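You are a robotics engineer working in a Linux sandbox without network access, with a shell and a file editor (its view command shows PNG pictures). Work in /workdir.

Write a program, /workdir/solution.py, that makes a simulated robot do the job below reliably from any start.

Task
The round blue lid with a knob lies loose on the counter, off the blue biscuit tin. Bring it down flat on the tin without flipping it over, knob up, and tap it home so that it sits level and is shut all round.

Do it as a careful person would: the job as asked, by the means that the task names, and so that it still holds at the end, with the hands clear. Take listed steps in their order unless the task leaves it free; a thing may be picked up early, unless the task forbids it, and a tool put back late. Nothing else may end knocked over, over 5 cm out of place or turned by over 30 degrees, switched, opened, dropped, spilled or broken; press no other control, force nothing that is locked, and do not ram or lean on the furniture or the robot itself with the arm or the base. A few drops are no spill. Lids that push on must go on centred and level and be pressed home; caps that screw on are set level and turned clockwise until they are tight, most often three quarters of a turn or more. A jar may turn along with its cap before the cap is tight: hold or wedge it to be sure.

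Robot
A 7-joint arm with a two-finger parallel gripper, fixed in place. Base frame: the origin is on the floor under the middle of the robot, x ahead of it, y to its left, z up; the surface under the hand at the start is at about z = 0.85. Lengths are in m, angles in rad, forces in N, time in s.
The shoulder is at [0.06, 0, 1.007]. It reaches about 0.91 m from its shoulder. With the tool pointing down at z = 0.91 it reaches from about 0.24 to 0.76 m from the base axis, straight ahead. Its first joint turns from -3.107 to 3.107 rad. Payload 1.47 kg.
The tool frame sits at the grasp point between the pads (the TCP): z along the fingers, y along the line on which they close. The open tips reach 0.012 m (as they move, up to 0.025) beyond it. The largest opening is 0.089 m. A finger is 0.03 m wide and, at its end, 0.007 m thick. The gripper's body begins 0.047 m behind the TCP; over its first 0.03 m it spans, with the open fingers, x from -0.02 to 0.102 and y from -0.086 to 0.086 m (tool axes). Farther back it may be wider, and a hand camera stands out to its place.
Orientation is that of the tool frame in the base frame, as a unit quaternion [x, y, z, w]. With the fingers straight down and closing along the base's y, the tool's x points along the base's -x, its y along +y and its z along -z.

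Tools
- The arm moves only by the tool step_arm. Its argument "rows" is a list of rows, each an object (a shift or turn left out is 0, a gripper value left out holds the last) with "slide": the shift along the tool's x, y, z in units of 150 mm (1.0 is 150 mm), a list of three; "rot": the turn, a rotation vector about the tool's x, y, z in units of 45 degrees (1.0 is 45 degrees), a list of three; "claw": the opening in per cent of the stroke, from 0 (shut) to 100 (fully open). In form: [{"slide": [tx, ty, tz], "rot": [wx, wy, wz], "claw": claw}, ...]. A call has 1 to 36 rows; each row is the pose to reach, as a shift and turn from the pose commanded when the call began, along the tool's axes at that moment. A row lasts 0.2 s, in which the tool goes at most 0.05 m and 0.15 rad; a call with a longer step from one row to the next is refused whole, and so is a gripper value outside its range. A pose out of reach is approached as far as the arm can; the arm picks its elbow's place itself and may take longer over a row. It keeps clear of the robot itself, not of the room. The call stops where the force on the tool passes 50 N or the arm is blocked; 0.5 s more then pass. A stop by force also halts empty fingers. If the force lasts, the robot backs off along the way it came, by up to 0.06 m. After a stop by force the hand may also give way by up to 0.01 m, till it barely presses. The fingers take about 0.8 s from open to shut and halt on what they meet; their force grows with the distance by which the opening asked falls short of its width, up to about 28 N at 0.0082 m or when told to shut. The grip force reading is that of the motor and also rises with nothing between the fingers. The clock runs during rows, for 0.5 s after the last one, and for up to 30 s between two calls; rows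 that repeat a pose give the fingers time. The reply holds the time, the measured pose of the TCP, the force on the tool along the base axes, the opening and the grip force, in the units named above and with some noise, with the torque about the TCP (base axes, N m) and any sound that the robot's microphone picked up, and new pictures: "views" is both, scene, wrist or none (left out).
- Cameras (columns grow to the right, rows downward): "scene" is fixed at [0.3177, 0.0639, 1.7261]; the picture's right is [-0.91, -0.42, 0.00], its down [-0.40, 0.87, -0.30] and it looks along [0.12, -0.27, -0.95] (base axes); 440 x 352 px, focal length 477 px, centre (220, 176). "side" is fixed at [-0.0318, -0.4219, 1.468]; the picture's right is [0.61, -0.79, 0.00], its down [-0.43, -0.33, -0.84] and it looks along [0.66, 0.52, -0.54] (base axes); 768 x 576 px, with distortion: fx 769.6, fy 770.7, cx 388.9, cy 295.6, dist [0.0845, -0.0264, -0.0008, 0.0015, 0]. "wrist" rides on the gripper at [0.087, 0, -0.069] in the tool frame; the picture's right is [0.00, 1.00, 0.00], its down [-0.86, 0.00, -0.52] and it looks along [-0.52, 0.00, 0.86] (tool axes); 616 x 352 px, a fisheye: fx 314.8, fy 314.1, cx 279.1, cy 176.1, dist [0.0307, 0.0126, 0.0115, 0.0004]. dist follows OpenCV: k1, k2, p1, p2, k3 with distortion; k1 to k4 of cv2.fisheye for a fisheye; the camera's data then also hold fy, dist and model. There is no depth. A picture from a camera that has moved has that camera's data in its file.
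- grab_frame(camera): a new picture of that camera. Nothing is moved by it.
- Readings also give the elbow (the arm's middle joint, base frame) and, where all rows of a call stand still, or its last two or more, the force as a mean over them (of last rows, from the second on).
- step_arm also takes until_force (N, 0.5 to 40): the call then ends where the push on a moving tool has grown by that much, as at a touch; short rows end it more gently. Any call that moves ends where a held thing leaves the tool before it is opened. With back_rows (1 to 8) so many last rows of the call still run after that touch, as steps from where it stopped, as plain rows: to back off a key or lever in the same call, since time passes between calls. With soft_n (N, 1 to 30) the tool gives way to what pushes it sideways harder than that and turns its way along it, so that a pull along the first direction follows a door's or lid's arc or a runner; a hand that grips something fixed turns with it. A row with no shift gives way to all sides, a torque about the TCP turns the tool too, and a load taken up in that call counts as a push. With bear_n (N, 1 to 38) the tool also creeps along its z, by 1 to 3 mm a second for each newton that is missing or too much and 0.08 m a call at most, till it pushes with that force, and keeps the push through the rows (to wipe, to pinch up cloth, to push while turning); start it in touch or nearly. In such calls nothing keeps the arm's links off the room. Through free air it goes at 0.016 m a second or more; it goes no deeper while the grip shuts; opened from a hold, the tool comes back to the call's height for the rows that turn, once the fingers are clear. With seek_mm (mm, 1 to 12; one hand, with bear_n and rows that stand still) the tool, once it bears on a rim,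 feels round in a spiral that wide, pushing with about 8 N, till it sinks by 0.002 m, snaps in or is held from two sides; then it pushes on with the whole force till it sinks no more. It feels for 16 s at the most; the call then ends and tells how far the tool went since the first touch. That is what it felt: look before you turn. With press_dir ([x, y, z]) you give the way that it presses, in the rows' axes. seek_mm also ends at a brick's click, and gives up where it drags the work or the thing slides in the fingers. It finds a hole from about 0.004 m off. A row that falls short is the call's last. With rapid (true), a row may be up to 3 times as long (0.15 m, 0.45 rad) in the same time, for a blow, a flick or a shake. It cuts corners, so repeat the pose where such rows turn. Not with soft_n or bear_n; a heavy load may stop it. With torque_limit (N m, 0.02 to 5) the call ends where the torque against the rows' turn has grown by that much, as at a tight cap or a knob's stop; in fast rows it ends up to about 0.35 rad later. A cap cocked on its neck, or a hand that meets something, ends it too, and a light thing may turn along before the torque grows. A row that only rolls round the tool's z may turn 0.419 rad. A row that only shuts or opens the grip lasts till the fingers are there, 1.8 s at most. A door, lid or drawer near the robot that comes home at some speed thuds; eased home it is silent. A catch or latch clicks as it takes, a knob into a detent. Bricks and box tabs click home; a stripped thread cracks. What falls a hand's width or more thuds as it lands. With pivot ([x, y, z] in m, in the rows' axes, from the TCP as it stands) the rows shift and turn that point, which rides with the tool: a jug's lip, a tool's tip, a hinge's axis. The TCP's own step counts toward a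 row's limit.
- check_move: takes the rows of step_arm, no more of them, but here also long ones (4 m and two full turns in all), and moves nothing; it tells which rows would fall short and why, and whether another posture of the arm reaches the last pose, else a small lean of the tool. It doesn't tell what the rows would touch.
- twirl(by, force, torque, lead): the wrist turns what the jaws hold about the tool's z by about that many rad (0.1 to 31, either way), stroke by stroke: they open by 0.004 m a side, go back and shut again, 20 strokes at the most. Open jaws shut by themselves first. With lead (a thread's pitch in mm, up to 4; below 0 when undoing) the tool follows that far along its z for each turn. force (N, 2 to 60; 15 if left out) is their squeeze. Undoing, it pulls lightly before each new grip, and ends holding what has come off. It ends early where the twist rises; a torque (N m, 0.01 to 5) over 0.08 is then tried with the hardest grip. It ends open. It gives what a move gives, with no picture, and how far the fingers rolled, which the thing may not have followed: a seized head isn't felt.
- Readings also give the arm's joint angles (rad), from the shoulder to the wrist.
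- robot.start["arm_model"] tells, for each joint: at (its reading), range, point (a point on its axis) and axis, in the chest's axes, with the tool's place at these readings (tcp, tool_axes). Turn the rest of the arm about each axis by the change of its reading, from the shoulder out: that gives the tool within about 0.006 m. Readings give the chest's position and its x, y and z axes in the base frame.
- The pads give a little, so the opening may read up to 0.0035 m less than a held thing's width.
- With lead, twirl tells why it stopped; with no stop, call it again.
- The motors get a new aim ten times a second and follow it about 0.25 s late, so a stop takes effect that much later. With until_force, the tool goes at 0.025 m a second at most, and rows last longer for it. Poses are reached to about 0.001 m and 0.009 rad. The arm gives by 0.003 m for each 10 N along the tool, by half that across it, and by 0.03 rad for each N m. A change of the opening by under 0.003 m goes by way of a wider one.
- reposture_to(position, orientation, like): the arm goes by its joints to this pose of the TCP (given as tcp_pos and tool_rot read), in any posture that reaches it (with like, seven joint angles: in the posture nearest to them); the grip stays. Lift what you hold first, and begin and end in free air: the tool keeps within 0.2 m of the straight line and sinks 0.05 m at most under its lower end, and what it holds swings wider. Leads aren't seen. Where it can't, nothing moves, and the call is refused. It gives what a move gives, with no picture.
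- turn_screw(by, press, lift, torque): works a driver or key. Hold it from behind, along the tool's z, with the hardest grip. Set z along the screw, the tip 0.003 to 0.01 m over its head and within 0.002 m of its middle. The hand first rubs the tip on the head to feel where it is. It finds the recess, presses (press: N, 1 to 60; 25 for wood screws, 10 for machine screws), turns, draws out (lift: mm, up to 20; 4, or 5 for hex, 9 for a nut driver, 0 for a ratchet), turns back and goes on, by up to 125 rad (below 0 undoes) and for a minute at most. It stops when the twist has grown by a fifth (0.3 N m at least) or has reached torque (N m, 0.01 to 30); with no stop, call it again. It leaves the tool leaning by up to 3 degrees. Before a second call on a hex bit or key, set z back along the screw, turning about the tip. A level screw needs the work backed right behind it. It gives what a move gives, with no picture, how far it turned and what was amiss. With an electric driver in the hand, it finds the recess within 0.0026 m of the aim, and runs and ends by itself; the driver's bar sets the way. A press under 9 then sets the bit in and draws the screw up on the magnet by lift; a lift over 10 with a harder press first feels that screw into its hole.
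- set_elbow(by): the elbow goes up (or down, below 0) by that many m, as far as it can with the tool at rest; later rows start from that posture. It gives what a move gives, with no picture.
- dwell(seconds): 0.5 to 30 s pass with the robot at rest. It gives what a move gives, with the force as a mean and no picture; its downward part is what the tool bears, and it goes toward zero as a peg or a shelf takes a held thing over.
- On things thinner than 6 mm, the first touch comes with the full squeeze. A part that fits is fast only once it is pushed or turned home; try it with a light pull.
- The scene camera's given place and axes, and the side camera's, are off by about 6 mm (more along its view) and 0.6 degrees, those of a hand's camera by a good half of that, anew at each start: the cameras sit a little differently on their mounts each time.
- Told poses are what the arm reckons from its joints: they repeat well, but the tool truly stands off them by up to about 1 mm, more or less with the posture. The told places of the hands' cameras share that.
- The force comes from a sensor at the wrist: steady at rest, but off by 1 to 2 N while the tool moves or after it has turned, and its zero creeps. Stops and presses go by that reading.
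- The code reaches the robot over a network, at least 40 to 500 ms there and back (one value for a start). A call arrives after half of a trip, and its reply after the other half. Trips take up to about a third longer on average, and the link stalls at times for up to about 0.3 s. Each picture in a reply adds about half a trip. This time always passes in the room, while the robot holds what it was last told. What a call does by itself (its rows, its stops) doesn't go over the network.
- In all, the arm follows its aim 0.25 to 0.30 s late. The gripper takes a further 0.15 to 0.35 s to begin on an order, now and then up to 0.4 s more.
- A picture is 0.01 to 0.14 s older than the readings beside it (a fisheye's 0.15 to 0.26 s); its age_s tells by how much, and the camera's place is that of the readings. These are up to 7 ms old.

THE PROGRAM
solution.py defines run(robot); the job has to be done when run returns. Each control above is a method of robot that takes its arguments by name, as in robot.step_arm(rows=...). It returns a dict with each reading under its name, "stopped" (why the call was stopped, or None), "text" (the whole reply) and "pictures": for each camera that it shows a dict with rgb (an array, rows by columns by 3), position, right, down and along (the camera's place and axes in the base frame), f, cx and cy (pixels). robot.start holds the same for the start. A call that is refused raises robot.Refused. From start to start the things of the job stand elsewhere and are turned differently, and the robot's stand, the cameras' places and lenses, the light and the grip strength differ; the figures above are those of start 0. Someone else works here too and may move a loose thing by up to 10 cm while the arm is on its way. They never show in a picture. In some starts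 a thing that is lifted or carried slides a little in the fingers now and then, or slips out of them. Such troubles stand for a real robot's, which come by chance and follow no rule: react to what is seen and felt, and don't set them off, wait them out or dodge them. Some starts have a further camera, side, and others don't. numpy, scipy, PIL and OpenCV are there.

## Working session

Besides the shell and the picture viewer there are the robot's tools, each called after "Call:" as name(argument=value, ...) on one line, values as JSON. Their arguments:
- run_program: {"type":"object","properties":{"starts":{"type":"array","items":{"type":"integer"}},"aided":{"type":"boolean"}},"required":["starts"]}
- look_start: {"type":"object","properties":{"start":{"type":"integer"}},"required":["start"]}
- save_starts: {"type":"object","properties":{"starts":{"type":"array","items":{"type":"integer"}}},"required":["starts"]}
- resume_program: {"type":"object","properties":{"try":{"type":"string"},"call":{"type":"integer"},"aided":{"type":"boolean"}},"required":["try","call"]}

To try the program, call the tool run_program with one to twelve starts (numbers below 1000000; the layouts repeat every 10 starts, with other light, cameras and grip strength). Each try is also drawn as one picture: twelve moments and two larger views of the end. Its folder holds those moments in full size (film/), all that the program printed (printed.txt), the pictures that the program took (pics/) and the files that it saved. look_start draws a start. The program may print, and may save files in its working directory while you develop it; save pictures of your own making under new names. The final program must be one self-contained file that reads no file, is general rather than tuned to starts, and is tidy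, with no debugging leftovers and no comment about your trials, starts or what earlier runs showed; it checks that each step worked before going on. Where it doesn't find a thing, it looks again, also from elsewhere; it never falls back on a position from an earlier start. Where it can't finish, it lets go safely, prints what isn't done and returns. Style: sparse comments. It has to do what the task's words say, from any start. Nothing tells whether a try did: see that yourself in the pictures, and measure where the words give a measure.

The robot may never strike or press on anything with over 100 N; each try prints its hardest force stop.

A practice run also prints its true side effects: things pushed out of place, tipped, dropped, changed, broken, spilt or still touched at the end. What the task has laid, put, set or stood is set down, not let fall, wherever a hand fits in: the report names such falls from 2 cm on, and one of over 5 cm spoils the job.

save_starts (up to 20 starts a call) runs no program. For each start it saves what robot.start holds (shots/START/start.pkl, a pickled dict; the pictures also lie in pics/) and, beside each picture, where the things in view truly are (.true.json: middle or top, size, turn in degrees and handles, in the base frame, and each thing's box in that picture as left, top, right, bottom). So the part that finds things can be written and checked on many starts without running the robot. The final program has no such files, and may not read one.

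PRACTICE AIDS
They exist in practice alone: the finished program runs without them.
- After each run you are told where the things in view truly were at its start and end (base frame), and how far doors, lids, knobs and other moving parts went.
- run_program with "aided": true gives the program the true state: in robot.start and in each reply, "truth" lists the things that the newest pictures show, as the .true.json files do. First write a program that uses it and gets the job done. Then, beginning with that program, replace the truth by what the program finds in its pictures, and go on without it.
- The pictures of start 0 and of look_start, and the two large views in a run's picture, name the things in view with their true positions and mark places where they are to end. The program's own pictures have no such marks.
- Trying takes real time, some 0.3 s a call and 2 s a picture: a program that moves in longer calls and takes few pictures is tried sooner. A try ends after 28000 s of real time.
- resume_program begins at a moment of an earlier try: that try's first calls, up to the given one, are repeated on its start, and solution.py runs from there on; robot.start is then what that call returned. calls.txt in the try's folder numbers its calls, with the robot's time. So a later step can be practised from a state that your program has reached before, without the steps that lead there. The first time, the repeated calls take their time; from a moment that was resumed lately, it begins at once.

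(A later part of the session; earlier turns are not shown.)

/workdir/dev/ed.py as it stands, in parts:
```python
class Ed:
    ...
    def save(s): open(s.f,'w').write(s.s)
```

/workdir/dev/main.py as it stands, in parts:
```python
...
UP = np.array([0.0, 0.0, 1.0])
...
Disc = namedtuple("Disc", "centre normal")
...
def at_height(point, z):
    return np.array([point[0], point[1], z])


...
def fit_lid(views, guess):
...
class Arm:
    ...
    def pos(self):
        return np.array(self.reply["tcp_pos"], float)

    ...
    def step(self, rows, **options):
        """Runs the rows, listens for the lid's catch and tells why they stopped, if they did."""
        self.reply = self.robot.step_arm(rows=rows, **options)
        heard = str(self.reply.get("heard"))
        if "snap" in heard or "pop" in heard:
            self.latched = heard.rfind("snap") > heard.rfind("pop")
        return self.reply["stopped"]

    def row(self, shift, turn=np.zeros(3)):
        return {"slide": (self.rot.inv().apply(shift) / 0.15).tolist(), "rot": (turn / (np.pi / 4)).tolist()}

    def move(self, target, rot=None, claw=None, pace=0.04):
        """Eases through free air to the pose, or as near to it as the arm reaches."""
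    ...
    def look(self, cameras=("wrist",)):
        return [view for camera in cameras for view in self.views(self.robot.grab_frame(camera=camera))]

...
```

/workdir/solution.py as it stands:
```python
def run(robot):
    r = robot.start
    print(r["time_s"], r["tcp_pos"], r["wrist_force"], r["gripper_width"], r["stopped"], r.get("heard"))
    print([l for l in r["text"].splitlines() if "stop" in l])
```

Call:
resume_program(try="023_start6464", call=44, aided=true)

```text
start 6464: the program ran to its end; ended at 80 s after 0 calls; force stops 1, the hardest at 50 N; side effects: none; picture: runs/028_start6464/film.png
truly, at the start (base frame, m): biscuit tin middle [0.643, 0.006, 0.893], turned 7.0 degrees; lid middle [0.64, -0.24, 0.867], turned -90.0 degrees
truly, at the end (base frame, m): biscuit tin middle [0.643, 0.006, 0.893], turned 7.0 degrees; lid middle [0.644, -0.24, 0.868], turned -89.0 degrees; glass rice bowl middle [0.951, -0.197, 0.879], turned -90.0 degrees; counter mat middle [0.925, -0.094, 0.851], its own corners [[0.725, 0.207, 0.851], [0.726, -0.385, 0.851], [1.128, -0.392, 0.851], [1.127, 0.204, 0.851]], 100% lying open
truly, parts that move: microwave high power button slides from 0 (shut) to 1 (open) mm: -0 at the start, -0 to -0 on the way, -0 at the end; microwave 10 s button slides from 0 (shut) to 1 (open) mm: -0 at the start, -0 to -0 on the way, -0 at the end; microwave start button slides from 0 (shut) to 1 (open) mm: -0 at the start, -0 to -0 on the way, -0 at the end; microwave medium power button slides from 0 (shut) to 1 (open) mm: -0 at the start, -0 to -0 on the way, -0 at the end; microwave 1 min button slides from 0 (shut) to 1 (open) mm: -0 at the start, -0 to -0 on the way, -0 at the end; microwave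 low power button slides from 0 (shut) to 1 (open) mm: -0 at the start, -0 to -0 on the way, -0 at the end; microwave stop button slides from 0 (shut) to 1 (open) mm: -0 at the start, -0 to -0 on the way, -0 at the end
79.7 [0.6431, -0.2401, 0.8929] [0.1, -0.2, 0.6] 0.0489 stopped in row 21: the force on the tool passed its limit at 50 N (the readings are from after the stop); the commanded pose is now the measured one None
['stops so far: 1, the hardest at 50 N', 'stopped in row 21: the force on the tool passed its limit at 50 N (the readings are from after the stop); the commanded pose is now the measured one']
```

Call:
resume_program(try="023_start6464", call=74, aided=true)

```text
start 6464: the program ran to its end; ended at 127 s after 0 calls; force stops 1, the hardest at 50 N; side effects: none; picture: runs/029_start6464/film.png
truly, at the start (base frame, m): biscuit tin middle [0.643, 0.006, 0.893], turned 7.0 degrees; lid middle [0.64, -0.24, 0.867], turned -90.0 degrees
truly, at the end (base frame, m): biscuit tin middle [0.643, 0.007, 0.893], turned 6.0 degrees; lid middle [0.532, -0.164, 0.867], turned -62.0 degrees; glass rice bowl middle [0.951, -0.197, 0.879], turned -90.0 degrees; counter mat middle [0.925, -0.094, 0.851], its own corners [[0.725, 0.207, 0.851], [0.726, -0.385, 0.851], [1.128, -0.392, 0.851], [1.127, 0.204, 0.851]], 100% lying open
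truly, parts that move: microwave high power button slides from 0 (shut) to 1 (open) mm: -0 at the start, -0 to -0 on the way, -0 at the end; microwave medium power button slides from 0 (shut) to 1 (open) mm: -0 at the start, -0 to -0 on the way, -0 at the end; microwave 10 s button slides from 0 (shut) to 1 (open) mm: -0 at the start, -0 to -0 on the way, -0 at the end; microwave start button slides from 0 (shut) to 1 (open) mm: -0 at the start, -0 to -0 on the way, -0 at the end; microwave 1 min button slides from 0 (shut) to 1 (open) mm: -0 at the start, -0 to -0 on the way, -0 at the end; microwave low power button slides from 0 (shut) to 1 (open) mm: -0 at the start, -0 to -0 on the way, -0 at the end; microwave stop button slides from 0 (shut) to 1 (open) mm: -0 at the start, -0 to -0 on the way, -0 at the end
127.3 [0.6249, -0.2519, 0.9128] [0.1, -0.2, -0.1] 0.0489 None None
['stops so far: 1, the hardest at 50 N']
```

```bash
cd /workdir && cat dev/main.py > solution.py && cat >> solution.py <<'EOF'


def run(robot):
    import re
    arm = Arm(robot)
    top = arm.pos.copy()
    print("from", top)
    rng = np.random.default_rng(0)
    for pace in (0.0006, 0.0012, 0.0018, 0.0024):
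        out = []
        for i in range(12):
            z0 = 0.893 + 6 * pace + 0.002 + rng.uniform(0, pace)
            arm.move(at_height(top, z0))
            rows = [arm.row(-UP * pace * k) for k in range(1, 25)]
            why = arm.step(rows, until_force=2)
            m = re.search(r"limit at (\d+)", str(why))
            out.append((m.group(1) if m else "ok") + "@%.1f" % (arm.pos[2] * 1000))
        print(pace, out)
    arm.move(top)
EOF
```

```text
(no output)
```

Call:
resume_program(try="023_start6464", call=43, aided=true)

```text
start 6464: the program ran to its end; ended at 287 s after 97 calls; force stops 12, the hardest at 50 N; side effects: none; picture: runs/030_start6464/film.png
truly, at the start (base frame, m): biscuit tin middle [0.643, 0.006, 0.893], turned 7.0 degrees; lid middle [0.64, -0.24, 0.867], turned -90.0 degrees
truly, at the end (base frame, m): biscuit tin middle [0.643, 0.006, 0.893], turned 7.0 degrees; lid middle [0.655, -0.259, 0.868], turned -99.0 degrees; glass rice bowl middle [0.951, -0.197, 0.879], turned -90.0 degrees; counter mat middle [0.926, -0.094, 0.851], its own corners [[0.725, 0.207, 0.851], [0.728, -0.387, 0.851], [1.128, -0.392, 0.851], [1.127, 0.204, 0.851]], 100% lying open
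truly, parts that move: microwave high power button slides from 0 (shut) to 1 (open) mm: -0 at the start, -0 to -0 on the way, -0 at the end; microwave 10 s button slides from 0 (shut) to 1 (open) mm: -0 at the start, -0 to -0 on the way, -0 at the end; microwave start button slides from 0 (shut) to 1 (open) mm: -0 at the start, -0 to -0 on the way, -0 at the end; microwave medium power button slides from 0 (shut) to 1 (open) mm: -0 at the start, -0 to -0 on the way, -0 at the end; microwave 1 min button slides from 0 (shut) to 1 (open) mm: -0 at the start, -0 to -0 on the way, -0 at the end; microwave low power button slides from 0 (shut) to 1 (open) mm: -0 at the start, -0 to -0 on the way, -0 at the end; microwave stop button slides from 0 (shut) to 1 (open) mm: -0 at the start, -0 to -0 on the way, -0 at the end
from [ 0.6438 -0.2394  0.9142]
0.0006 ['ok@892.9', 'ok@892.8', 'ok@892.7', 'ok@892.9', 'ok@892.7', 'ok@892.7', 'ok@892.8', 'ok@893.0', 'ok@892.4', 'ok@892.6', '50@892.5', 'ok@892.6']
0.0012 ['ok@892.9', 'ok@892.7', '50@892.4', '50@892.6', 'ok@892.6', 'ok@892.8', '50@892.5', 'ok@892.6', 'ok@892.9', 'ok@892.8', '50@892.7', 'ok@892.8']
0.0018 ['50@892.7', 'ok@892.8', 'ok@892.5', 'ok@892.7', '50@892.6', 'ok@892.9', 'ok@892.9', '50@892.6', 'ok@892.7', 'ok@892.5', 'ok@892.6', 'ok@892.5']
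0.0024 ['ok@892.4', '50@892.6', 'ok@892.6', 'ok@892.7', 'ok@892.8', '50@892.7', 'ok@892.6', 'ok@892.8', '50@892.4', '50@892.7', 'ok@892.7', 'ok@892.7']
```

```bash
cd /workdir && cat dev/main.py > solution.py && cat >> solution.py <<'EOF'


def run(robot):
    import re
    arm = Arm(robot)
    top = arm.pos.copy()
    rng = np.random.default_rng(1)
    out = {}
    lid = Disc(at_height(top, 0.869), UP)
    for i in range(24):
        arm.move(at_height(lid.centre, 0.90))
        lid = fit_lid(arm.look(), lid) or lid
        for pace in (0.0003, 0.0005, 0.0012):
            z0 = 0.893 + 6 * pace + 0.001 + rng.uniform(0, pace)
            arm.move(at_height(lid.centre, z0))
            rows = [arm.row(-UP * pace * k) for k in range(1, 30)]
            why = arm.step(rows, until_force=2)
            m = re.search(r"limit at (\d+)", str(why))
            out.setdefault(pace, []).append((m.group(1) if m else "." if why else "none", arm.pos[2] * 1000))
    for pace, v in out.items():
        z = np.array([b for a, b in v])
        print(pace, " ".join(a for a, b in v), z.mean().round(2), z.std().round(2))
    arm.move(top)
EOF
```

```text
(no output)
```

Call:
resume_program(try="023_start6464", call=43, aided=true)

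```text
start 6464: the program ran to its end; ended at 460 s after 193 calls; force stops 7, the hardest at 50 N; side effects: none; picture: runs/031_start6464/film.png
truly, at the start (base frame, m): biscuit tin middle [0.643, 0.006, 0.893], turned 7.0 degrees; lid middle [0.64, -0.24, 0.867], turned -90.0 degrees
truly, at the end (base frame, m): biscuit tin middle [0.643, 0.006, 0.893], turned 7.0 degrees; lid middle [0.651, -0.257, 0.868], turned -99.0 degrees; glass rice bowl middle [0.951, -0.197, 0.879], turned -90.0 degrees; counter mat middle [0.926, -0.094, 0.851], its own corners [[0.725, 0.207, 0.851], [0.729, -0.387, 0.851], [1.128, -0.392, 0.851], [1.127, 0.204, 0.851]], 100% lying open
0.0003 . 50 . . . . 50 . . . . . . . . . . . . . . . . . 892.73 0.17
0.0005 . . . 50 . . . . . . . . . . . . . . . 50 . . . . 892.71 0.11
0.0012 . 50 . . 50 . . . . . . . . 50 . . . . . . . . . . 892.72 0.11
```

```bash
cd /workdir && cp dev/main.py solution.py && cmp solution.py runs/023_start6464/solution.py && echo same
```

```text
same
```

Call:
run_program(starts=[7030,7141,7252,7363,7474,7585,7696,7707,7818,7929])

```text
start 7030: the program ran to its end; ended at 93 s after 56 calls; force stops 0; side effects: none; picture: runs/032_start7030/film.png
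truly, at the start (base frame, m): biscuit tin middle [0.477, -0.025, 0.892], turned 92.0 degrees; lid middle [0.54, -0.24, 0.867], turned -90.0 degrees
truly, at the end (base frame, m): biscuit tin middle [0.477, -0.025, 0.892], turned 91.0 degrees; lid middle [0.477, -0.025, 0.939], turned -67.0 degrees; microwave high power button middle [0.645, 0.253, 1.043], slid to -0.0 (shut 0.0, open 0.001); microwave 10 s button middle [0.645, 0.26, 0.994], slid to -0.0 (shut 0.0, open 0.001); microwave medium power button middle [0.645, 0.281, 1.043], slid to -0.0 (shut 0.0, open 0.001); microwave start button middle [0.645, 0.26, 0.961], slid to -0.0 (shut 0.0, open 0.001); microwave low power button middle [0.645, 0.309, 1.043], slid to -0.0 (shut 0.0, open 0.001); microwave 1 min button middle [0.645, 0.302, 0.994], slid to -0.0 (shut 0.0, open 0.001); microwave stop button middle [0.645, 0.302, 0.961], slid to -0.0 (shut 0.0, open 0.001)
truly, parts that move: microwave high power button slides from 0 (shut) to 1 (open) mm: -0 at the start, -0 to -0 on the way, -0 at the end; microwave 10 s button slides from 0 (shut) to 1 (open) mm: -0 at the start, -0 to -0 on the way, -0 at the end; microwave start button slides from 0 (shut) to 1 (open) mm: -0 at the start, -0 to -0 on the way, -0 at the end; microwave medium power button slides from 0 (shut) to 1 (open) mm: -0 at the start, -0 to -0 on the way, -0 at the end; microwave 1 min button slides from 0 (shut) to 1 (open) mm: -0 at the start, -0 to -0 on the way, -0 at the end; microwave low power button slides from 0 (shut) to 1 (open) mm: -0 at the start, -0 to -0 on the way, -0 at the end; microwave stop button slides from 0 (shut) to 1 (open) mm: -0 at the start, -0 to -0 on the way, -0 at the end
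The lid is on the tin, level and tapped home.

start 7141: the program ran to its end; ended at 88 s after 60 calls; force stops 0; side effects: none; picture: runs/032_start7141/film.png
truly, at the start (base frame, m): biscuit tin middle [0.475, 0.125, 0.892], turned 178.0 degrees; microwave high power button middle [0.645, 0.253, 1.043], slid to -0.0 (shut 0.0, open 0.001); microwave medium power button middle [0.645, 0.281, 1.043], slid to -0.0 (shut 0.0, open 0.001); microwave low power button middle [0.645, 0.309, 1.043], slid to -0.0 (shut 0.0, open 0.001); microwave 10 s button middle [0.645, 0.26, 0.994], slid to -0.0 (shut 0.0, open 0.001); microwave 1 min button middle [0.645, 0.302, 0.994], slid to -0.0 (shut 0.0, open 0.001); microwave start button middle [0.645, 0.26, 0.961], slid to -0.0 (shut 0.0, open 0.001); microwave stop button middle [0.645, 0.302, 0.961], slid to -0.0 (shut 0.0, open 0.001); microwave door middle [0.661, 0.54, 0.997], turned to 0.0 degrees (shut 0.0, open 100.0)
truly, at the end (base frame, m): biscuit tin middle [0.475, 0.124, 0.892], turned 178.0 degrees; lid middle [0.475, 0.124, 0.939], turned -48.0 degrees; microwave high power button middle [0.645, 0.253, 1.043], slid to -0.0 (shut 0.0, open 0.001); microwave 10 s button middle [0.645, 0.26, 0.994], slid to -0.0 (shut 0.0, open 0.001); microwave medium power button middle [0.645, 0.281, 1.043], slid to -0.0 (shut 0.0, open 0.001); microwave start button middle [0.645, 0.26, 0.961], slid to -0.0 (shut 0.0, open 0.001); microwave low power button middle [0.645, 0.309, 1.043], slid to -0.0 (shut 0.0, open 0.001); microwave 1 min button middle [0.645, 0.302, 0.994], slid to -0.0 (shut 0.0, open 0.001); microwave stop button middle [0.645, 0.302, 0.961], slid to -0.0 (shut 0.0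, open 0.001)
truly, parts that move: microwave high power button slides from 0 (shut) to 1 (open) mm: -0 at the start, -0 to -0 on the way, -0 at the end; microwave medium power button slides from 0 (shut) to 1 (open) mm: -0 at the start, -0 to -0 on the way, -0 at the end; microwave low power button slides from 0 (shut) to 1 (open) mm: -0 at the start, -0 to -0 on the way, -0 at the end; microwave 10 s button slides from 0 (shut) to 1 (open) mm: -0 at the start, -0 to -0 on the way, -0 at the end; microwave 1 min button slides from 0 (shut) to 1 (open) mm: -0 at the start, -0 to -0 on the way, -0 at the end; microwave start button slides from 0 (shut) to 1 (open) mm: -0 at the start, -0 to -0 on the way, -0 at the end; microwave stop button slides from 0 (shut) to 1 (open) mm: -0 at the start, -0 to -0 on the way, -0 at the end; microwave door turns from 0 (shut) to 100 (open) degrees: 0 at the start, 0 to 0 on the way, 0 at the end
The lid is on the tin, level and tapped home.

start 7252: the program ran to its end; ended at 111 s after 60 calls; force stops 0; side effects: none; picture: runs/032_start7252/film.png
truly, at the start (base frame, m): biscuit tin middle [0.574, -0.003, 0.892], turned 121.0 degrees; microwave high power button middle [0.695, 0.203, 1.043], slid to -0.0 (shut 0.0, open 0.001); microwave medium power button middle [0.695, 0.231, 1.043], slid to -0.0 (shut 0.0, open 0.001); microwave low power button middle [0.695, 0.259, 1.043], slid to -0.0 (shut 0.0, open 0.001); microwave 10 s button middle [0.695, 0.21, 0.994], slid to -0.0 (shut 0.0, open 0.001); microwave 1 min button middle [0.695, 0.252, 0.994], slid to -0.0 (shut 0.0, open 0.001); microwave start button middle [0.695, 0.21, 0.961], slid to -0.0 (shut 0.0, open 0.001); microwave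 stop button middle [0.695, 0.252, 0.961], slid to -0.0 (shut 0.0, open 0.001)
truly, at the end (base frame, m): biscuit tin middle [0.574, -0.003, 0.892], turned 121.0 degrees; lid middle [0.575, -0.003, 0.939], turned -63.0 degrees; microwave high power button middle [0.695, 0.203, 1.043], slid to -0.0 (shut 0.0, open 0.001); microwave 10 s button middle [0.695, 0.21, 0.994], slid to -0.0 (shut 0.0, open 0.001); microwave medium power button middle [0.695, 0.231, 1.043], slid to -0.0 (shut 0.0, open 0.001); microwave start button middle [0.695, 0.21, 0.961], slid to -0.0 (shut 0.0, open 0.001); microwave low power button middle [0.695, 0.259, 1.043], slid to -0.0 (shut 0.0, open 0.001); microwave 1 min button middle [0.695, 0.252, 0.994], slid to -0.0 (shut 0.0, open 0.001); microwave stop button middle [0.695, 0.252, 0.961], slid to -0.0 (shut 0.0, open 0.001)
truly, parts that move: microwave high power button slides from 0 (shut) to 1 (open) mm: -0 at the start, -0 to -0 on the way, -0 at the end; microwave medium power button slides from 0 (shut) to 1 (open) mm: -0 at the start, -0 to -0 on the way, -0 at the end; microwave low power button slides from 0 (shut) to 1 (open) mm: -0 at the start, -0 to -0 on the way, -0 at the end; microwave 10 s button slides from 0 (shut) to 1 (open) mm: -0 at the start, -0 to -0 on the way, -0 at the end; microwave 1 min button slides from 0 (shut) to 1 (open) mm: -0 at the start, -0 to -0 on the way, -0 at the end; microwave start button slides from 0 (shut) to 1 (open) mm: -0 at the start, -0 to -0 on the way, -0 at the end; microwave stop button slides from 0 (shut) to 1 (open) mm: -0 at the start, -0 to -0 on the way, -0 at the end
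The lid is on the tin, level and tapped home.

start 7363: the program ran to its end; ended at 119 s after 56 calls; force stops 0; side effects: none; picture: runs/032_start7363/film.png
truly, at the start (base frame, m): biscuit tin middle [0.561, 0.24, 0.892], turned 98.0 degrees; microwave high power button middle [0.695, 0.253, 1.043], slid to -0.0 (shut 0.0, open 0.001); microwave medium power button middle [0.695, 0.281, 1.043], slid to -0.0 (shut 0.0, open 0.001); microwave 10 s button middle [0.695, 0.26, 0.994], slid to -0.0 (shut 0.0, open 0.001); microwave low power button middle [0.695, 0.309, 1.043], slid to -0.0 (shut 0.0, open 0.001); microwave start button middle [0.695, 0.26, 0.961], slid to -0.0 (shut 0.0, open 0.001); microwave 1 min button middle [0.695, 0.302, 0.994], slid to -0.0 (shut 0.0, open 0.001); lid middle [0.59, -0.24, 0.867], turned -90.0 degrees; microwave stop button middle [0.695, 0.302, 0.961], slid to -0.0 (shut 0.0, open 0.001)
truly, at the end (base frame, m): biscuit tin middle [0.561, 0.24, 0.892], turned 98.0 degrees; lid middle [0.561, 0.24, 0.938], turned -38.0 degrees; microwave high power button middle [0.695, 0.253, 1.043], slid to -0.0 (shut 0.0, open 0.001); microwave 10 s button middle [0.695, 0.26, 0.994], slid to -0.0 (shut 0.0, open 0.001); microwave medium power button middle [0.695, 0.281, 1.043], slid to -0.0 (shut 0.0, open 0.001); microwave start button middle [0.695, 0.26, 0.961], slid to -0.0 (shut 0.0, open 0.001); microwave low power button middle [0.695, 0.309, 1.043], slid to -0.0 (shut 0.0, open 0.001); microwave 1 min button middle [0.695, 0.302, 0.994], slid to -0.0 (shut 0.0, open 0.001); microwave stop button middle [0.695, 0.302, 0.961], slid to -0.0 (shut 0.0, open 0.001)
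truly, parts that move: microwave high power button slides from 0 (shut) to 1 (open) mm: -0 at the start, -0 to -0 on the way, -0 at the end; microwave medium power button slides from 0 (shut) to 1 (open) mm: -0 at the start, -0 to -0 on the way, -0 at the end; microwave 10 s button slides from 0 (shut) to 1 (open) mm: -0 at the start, -0 to -0 on the way, -0 at the end; microwave low power button slides from 0 (shut) to 1 (open) mm: -0 at the start, -0 to -0 on the way, -0 at the end; microwave start button slides from 0 (shut) to 1 (open) mm: -0 at the start, -0 to -0 on the way, -0 at the end; microwave 1 min button slides from 0 (shut) to 1 (open) mm: -0 at the start, -0 to -0 on the way, -0 at the end; microwave stop button slides from 0 (shut) to 1 (open) mm: -0 at the start, -0 to -0 on the way, -0 at the end; microwave door turns from 0 (shut) to 100 (open) degrees: 0 at the start, 0 to 0 on the way, 0 at the end
The lid is on the tin, level and tapped home.

start 7474: the program ran to its end; ended at 113 s after 60 calls; force stops 0; side effects: none; picture: runs/032_start7474/film.png
truly, at the start (base frame, m): biscuit tin middle [0.643, 0.006, 0.893], turned 7.0 degrees; microwave high power button middle [0.745, 0.253, 1.043], slid to -0.0 (shut 0.0, open 0.001); microwave medium power button middle [0.745, 0.281, 1.043], slid to -0.0 (shut 0.0, open 0.001); microwave low power button middle [0.745, 0.309, 1.043], slid to -0.0 (shut 0.0, open 0.001); microwave 10 s button middle [0.745, 0.26, 0.994], slid to -0.0 (shut 0.0, open 0.001); microwave 1 min button middle [0.745, 0.302, 0.994], slid to -0.0 (shut 0.0, open 0.001); microwave start button middle [0.745, 0.26, 0.961], slid to -0.0 (shut 0.0, open 0.001); microwave stop button middle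 [0.745, 0.302, 0.961], slid to -0.0 (shut 0.0, open 0.001)
truly, at the end (base frame, m): biscuit tin middle [0.646, 0.006, 0.893], turned 7.0 degrees; lid middle [0.646, 0.006, 0.94], turned -67.0 degrees
truly, parts that move: microwave high power button slides from 0 (shut) to 1 (open) mm: -0 at the start, -0 to -0 on the way, -0 at the end; microwave medium power button slides from 0 (shut) to 1 (open) mm: -0 at the start, -0 to -0 on the way, -0 at the end; microwave low power button slides from 0 (shut) to 1 (open) mm: -0 at the start, -0 to -0 on the way, -0 at the end; microwave 10 s button slides from 0 (shut) to 1 (open) mm: -0 at the start, -0 to -0 on the way, -0 at the end; microwave 1 min button slides from 0 (shut) to 1 (open) mm: -0 at the start, -0 to -0 on the way, -0 at the end; microwave start button slides from 0 (shut) to 1 (open) mm: -0 at the start, -0 to -0 on the way, -0 at the end; microwave stop button slides from 0 (shut) to 1 (open) mm: -0 at the start, -0 to -0 on the way, -0 at the end
The lid is on the tin, level and tapped home.

start 7585: the program ran to its end; ended at 87 s after 57 calls; force stops 0; side effects: none; picture: runs/032_start7585/film.png
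truly, at the start (base frame, m): biscuit tin middle [0.64, 0.012, 0.893], turned 54.0 degrees; microwave low power button middle [0.745, 0.259, 1.043], slid to -0.0 (shut 0.0, open 0.001); microwave medium power button middle [0.745, 0.231, 1.043], slid to -0.0 (shut 0.0, open 0.001); microwave high power button middle [0.745, 0.203, 1.043], slid to -0.0 (shut 0.0, open 0.001); microwave 1 min button middle [0.745, 0.252, 0.994], slid to -0.0 (shut 0.0, open 0.001); microwave 10 s button middle [0.745, 0.21, 0.994], slid to -0.0 (shut 0.0, open 0.001); microwave stop button middle [0.745, 0.252, 0.961], slid to -0.0 (shut 0.0, open 0.001); microwave start button middle [0.745, 0.21, 0.961], slid to -0.0 (shut 0.0, open 0.001)
truly, at the end (base frame, m): biscuit tin middle [0.643, 0.012, 0.893], turned 54.0 degrees; lid middle [0.642, 0.012, 0.94], turned -62.0 degrees; microwave high power button middle [0.745, 0.203, 1.043], slid to -0.0 (shut 0.0, open 0.001); microwave 10 s button middle [0.745, 0.21, 0.994], slid to -0.0 (shut 0.0, open 0.001); microwave medium power button middle [0.745, 0.231, 1.043], slid to -0.0 (shut 0.0, open 0.001)
truly, parts that move: microwave low power button slides from 0 (shut) to 1 (open) mm: -0 at the start, -0 to -0 on the way, -0 at the end; microwave medium power button slides from 0 (shut) to 1 (open) mm: -0 at the start, -0 to -0 on the way, -0 at the end; microwave high power button slides from 0 (shut) to 1 (open) mm: -0 at the start, -0 to -0 on the way, -0 at the end; microwave 1 min button slides from 0 (shut) to 1 (open) mm: -0 at the start, -0 to -0 on the way, -0 at the end; microwave 10 s button slides from 0 (shut) to 1 (open) mm: -0 at the start, -0 to -0 on the way, -0 at the end; microwave stop button slides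 from 0 (shut) to 1 (open) mm: -0 at the start, -0 to -0 on the way, -0 at the end; microwave start button slides from 0 (shut) to 1 (open) mm: -0 at the start, -0 to -0 on the way, -0 at the end; microwave door turns from 0 (shut) to 100 (open) degrees: 0 at the start, 0 to 0 on the way, 0 at the end
The lid is on the tin, level and tapped home.

start 7696: the program ran to its end; ended at 107 s after 59 calls; force stops 0; side effects: none; picture: runs/032_start7696/film.png
truly, at the start (base frame, m): biscuit tin middle [0.697, -0.044, 0.894], turned 115.0 degrees
truly, at the end (base frame, m): biscuit tin middle [0.7, -0.044, 0.894], turned 115.0 degrees; lid middle [0.7, -0.044, 0.94], turned -63.0 degrees; microwave high power button middle [0.745, 0.153, 1.043], slid to -0.0 (shut 0.0, open 0.001); microwave 10 s button middle [0.745, 0.16, 0.994], slid to -0.0 (shut 0.0, open 0.001); microwave medium power button middle [0.745, 0.181, 1.043], slid to -0.0 (shut 0.0, open 0.001); microwave start button middle [0.745, 0.16, 0.961], slid to -0.0 (shut 0.0, open 0.001)
truly, parts that move: microwave high power button slides from 0 (shut) to 1 (open) mm: -0 at the start, -0 to -0 on the way, -0 at the end; microwave 10 s button slides from 0 (shut) to 1 (open) mm: -0 at the start, -0 to -0 on the way, -0 at the end; microwave medium power button slides from 0 (shut) to 1 (open) mm: -0 at the start, -0 to -0 on the way, -0 at the end; microwave start button slides from 0 (shut) to 1 (open) mm: -0 at the start, -0 to -0 on the way, -0 at the end; microwave low power button slides from 0 (shut) to 1 (open) mm: -0 at the start, -0 to -0 on the way, -0 at the end; microwave 1 min button slides from 0 (shut) to 1 (open) mm: -0 at the start, -0 to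 -0 on the way, -0 at the end; microwave stop button slides from 0 (shut) to 1 (open) mm: -0 at the start, -0 to -0 on the way, -0 at the end; microwave door turns from 0 (shut) to 100 (open) degrees: 0 at the start, 0 to 0 on the way, 0 at the end
The lid is on the tin, level and tapped home.

start 7707: the program ran to its end; ended at 91 s after 57 calls; force stops 0; side effects: none; picture: runs/032_start7707/film.png
truly, at the start (base frame, m): biscuit tin middle [0.522, 0.013, 0.892], turned 95.0 degrees; lid middle [0.54, -0.29, 0.867], turned -90.0 degrees
truly, at the end (base frame, m): biscuit tin middle [0.522, 0.013, 0.892], turned 95.0 degrees; lid middle [0.522, 0.012, 0.939], turned -58.0 degrees; microwave high power button middle [0.645, 0.203, 1.043], slid to -0.0 (shut 0.0, open 0.001); microwave 10 s button middle [0.645, 0.21, 0.994], slid to -0.0 (shut 0.0, open 0.001); microwave medium power button middle [0.645, 0.231, 1.043], slid to -0.0 (shut 0.0, open 0.001); microwave start button middle [0.645, 0.21, 0.961], slid to -0.0 (shut 0.0, open 0.001); microwave low power button middle [0.645, 0.259, 1.043], slid to -0.0 (shut 0.0, open 0.001); microwave 1 min button middle [0.645, 0.252, 0.994], slid to -0.0 (shut 0.0, open 0.001); microwave stop button middle [0.645, 0.252, 0.961], slid to -0.0 (shut 0.0, open 0.001)
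truly, parts that move: microwave high power button slides from 0 (shut) to 1 (open) mm: -0 at the start, -0 to -0 on the way, -0 at the end; microwave 10 s button slides from 0 (shut) to 1 (open) mm: -0 at the start, -0 to -0 on the way, -0 at the end; microwave medium power button slides from 0 (shut) to 1 (open) mm: -0 at the start, -0 to -0 on the way, -0 at the end; microwave start button slides from 0 (shut) to 1 (open) mm: -0 at the start, -0 to -0 on the way, -0 at the end; microwave low power button slides from 0 (shut) to 1 (open) mm: -0 at the start, -0 to -0 on the way, -0 at the end; microwave 1 min button slides from 0 (shut) to 1 (open) mm: -0 at the start, -0 to -0 on the way, -0 at the end; microwave stop button slides from 0 (shut) to 1 (open) mm: -0 at the start, -0 to -0 on the way, -0 at the end
The lid is on the tin, level and tapped home.

start 7818: the program ran to its end; ended at 98 s after 56 calls; force stops 0; side effects: none; picture: runs/032_start7818/film.png
truly, at the start (base frame, m): biscuit tin middle [0.64, -0.112, 0.894], turned -92.0 degrees; microwave high power button middle [0.695, 0.153, 1.043], slid to -0.0 (shut 0.0, open 0.001); microwave medium power button middle [0.695, 0.181, 1.043], slid to -0.0 (shut 0.0, open 0.001); microwave low power button middle [0.695, 0.209, 1.043], slid to -0.0 (shut 0.0, open 0.001); microwave 10 s button middle [0.695, 0.16, 0.994], slid to -0.0 (shut 0.0, open 0.001)
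truly, at the end (base frame, m): biscuit tin middle [0.643, -0.113, 0.894], turned -92.0 degrees; lid middle [0.643, -0.114, 0.94], turned -69.0 degrees; microwave high power button middle [0.695, 0.153, 1.043], slid to -0.0 (shut 0.0, open 0.001); microwave 10 s button middle [0.695, 0.16, 0.994], slid to -0.0 (shut 0.0, open 0.001); microwave medium power button middle [0.695, 0.181, 1.043], slid to -0.0 (shut 0.0, open 0.001); microwave start button middle [0.695, 0.16, 0.961], slid to -0.0 (shut 0.0, open 0.001); microwave low power button middle [0.695, 0.209, 1.043], slid to -0.0 (shut 0.0, open 0.001); microwave 1 min button middle [0.695, 0.202, 0.994], slid to -0.0 (shut 0.0, open 0.001); microwave stop button middle [0.695, 0.202, 0.961], slid to -0.0 (shut 0.0, open 0.001)
truly, parts that move: microwave high power button slides from 0 (shut) to 1 (open) mm: -0 at the start, -0 to -0 on the way, -0 at the end; microwave medium power button slides from 0 (shut) to 1 (open) mm: -0 at the start, -0 to -0 on the way, -0 at the end; microwave low power button slides from 0 (shut) to 1 (open) mm: -0 at the start, -0 to -0 on the way, -0 at the end; microwave 10 s button slides from 0 (shut) to 1 (open) mm: -0 at the start, -0 to -0 on the way, -0 at the end; microwave start button slides from 0 (shut) to 1 (open) mm: -0 at the start, -0 to -0 on the way, -0 at the end; microwave 1 min button slides from 0 (shut) to 1 (open) mm: -0 at the start, -0 to -0 on the way, -0 at the end; microwave stop button slides from 0 (shut) to 1 (open) mm: -0 at the start, -0 to -0 on the way, -0 at the end
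The lid is on the tin, level and tapped home.

start 7929: the program ran to its end; ended at 87 s after 56 calls; force stops 0; side effects: none; picture: runs/032_start7929/film.png
truly, at the start (base frame, m): biscuit tin middle [0.671, -0.029, 0.894], turned -171.0 degrees; microwave high power button middle [0.695, 0.153, 1.043], slid to -0.0 (shut 0.0, open 0.001); microwave medium power button middle [0.695, 0.181, 1.043], slid to -0.0 (shut 0.0, open 0.001); microwave low power button middle [0.695, 0.209, 1.043], slid to -0.0 (shut 0.0, open 0.001); microwave 10 s button middle [0.695, 0.16, 0.994], slid to -0.0 (shut 0.0, open 0.001); microwave 1 min button middle [0.695, 0.202, 0.994], slid to -0.0 (shut 0.0, open 0.001); microwave start button middle [0.695, 0.16, 0.961], slid to -0.0 (shut 0.0, open 0.001)
truly, at the end (base frame, m): biscuit tin middle [0.672, -0.029, 0.894], turned -171.0 degrees; lid middle [0.672, -0.029, 0.94], turned -60.0 degrees; microwave high power button middle [0.695, 0.153, 1.043], slid to -0.0 (shut 0.0, open 0.001); microwave 10 s button middle [0.695, 0.16, 0.994], slid to -0.0 (shut 0.0, open 0.001); microwave medium power button middle [0.695, 0.181, 1.043], slid to -0.0 (shut 0.0, open 0.001); microwave start button middle [0.695, 0.16, 0.961], slid to -0.0 (shut 0.0, open 0.001); microwave low power button middle [0.695, 0.209, 1.043], slid to -0.0 (shut 0.0, open 0.001); microwave 1 min button middle [0.695, 0.202, 0.994], slid to -0.0 (shut 0.0, open 0.001); microwave stop button middle [0.695, 0.202, 0.961], slid to -0.0 (shut 0.0, open 0.001)
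truly, parts that move: microwave high power button slides from 0 (shut) to 1 (open) mm: -0 at the start, -0 to -0 on the way, -0 at the end; microwave medium power button slides from 0 (shut) to 1 (open) mm: -0 at the start, -0 to -0 on the way, -0 at the end; microwave low power button slides from 0 (shut) to 1 (open) mm: -0 at the start, -0 to -0 on the way, -0 at the end; microwave 10 s button slides from 0 (shut) to 1 (open) mm: -0 at the start, -0 to -0 on the way, -0 at the end; microwave 1 min button slides from 0 (shut) to 1 (open) mm: -0 at the start, -0 to -0 on the way, -0 at the end; microwave start button slides from 0 (shut) to 1 (open) mm: -0 at the start, -0 to -0 on the way, -0 at the end; microwave stop button slides from 0 (shut) to 1 (open) mm: -0 at the start, -0 to -0 on the way, -0 at the end; microwave door turns from 0 (shut) to 100 (open) degrees: 0 at the start, 0 to 0 on the way, 0 at the end
The lid is on the tin, level and tapped home.
```

```bash
cd /workdir && cmp solution.py dev/main.py && python - <<'EOF'
import glob
from PIL import Image
tiles=[]
for d in sorted(glob.glob('runs/032_start*')):
    im=Image.open(d+'/film.png')
    a=im.crop((35,0,285,200)); b=im.crop((995,400,1245,600))
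    t=Image.new('RGB',(250,400)); t.paste(a,(0,0)); t.paste(b,(0,200)); tiles.append(t)
S=Image.new('RGB',(1270,810))
for i,t in enumerate(tiles): S.paste(t,(254*(i%5),410*(i//5)))
S.save('/tmp/ends.png')
EOF
```

```text
(no output)
```

View /tmp/ends.png

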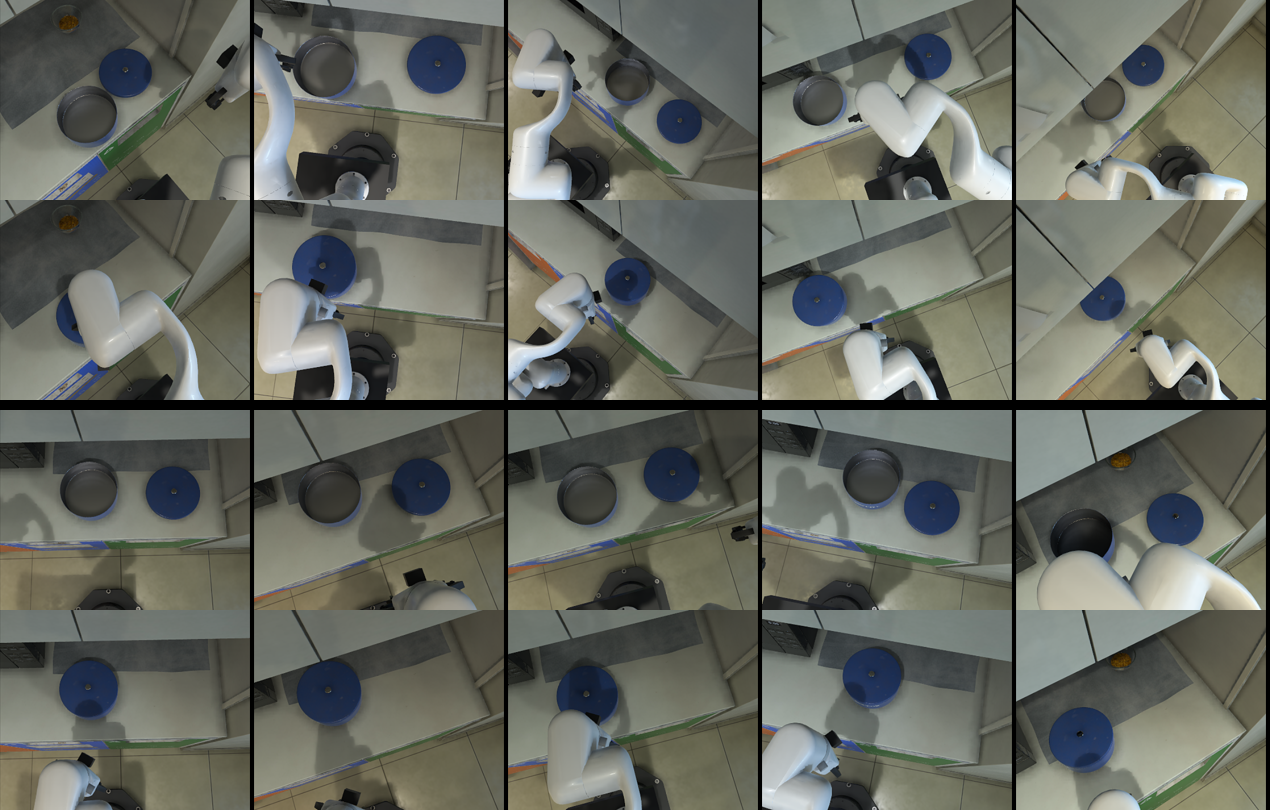

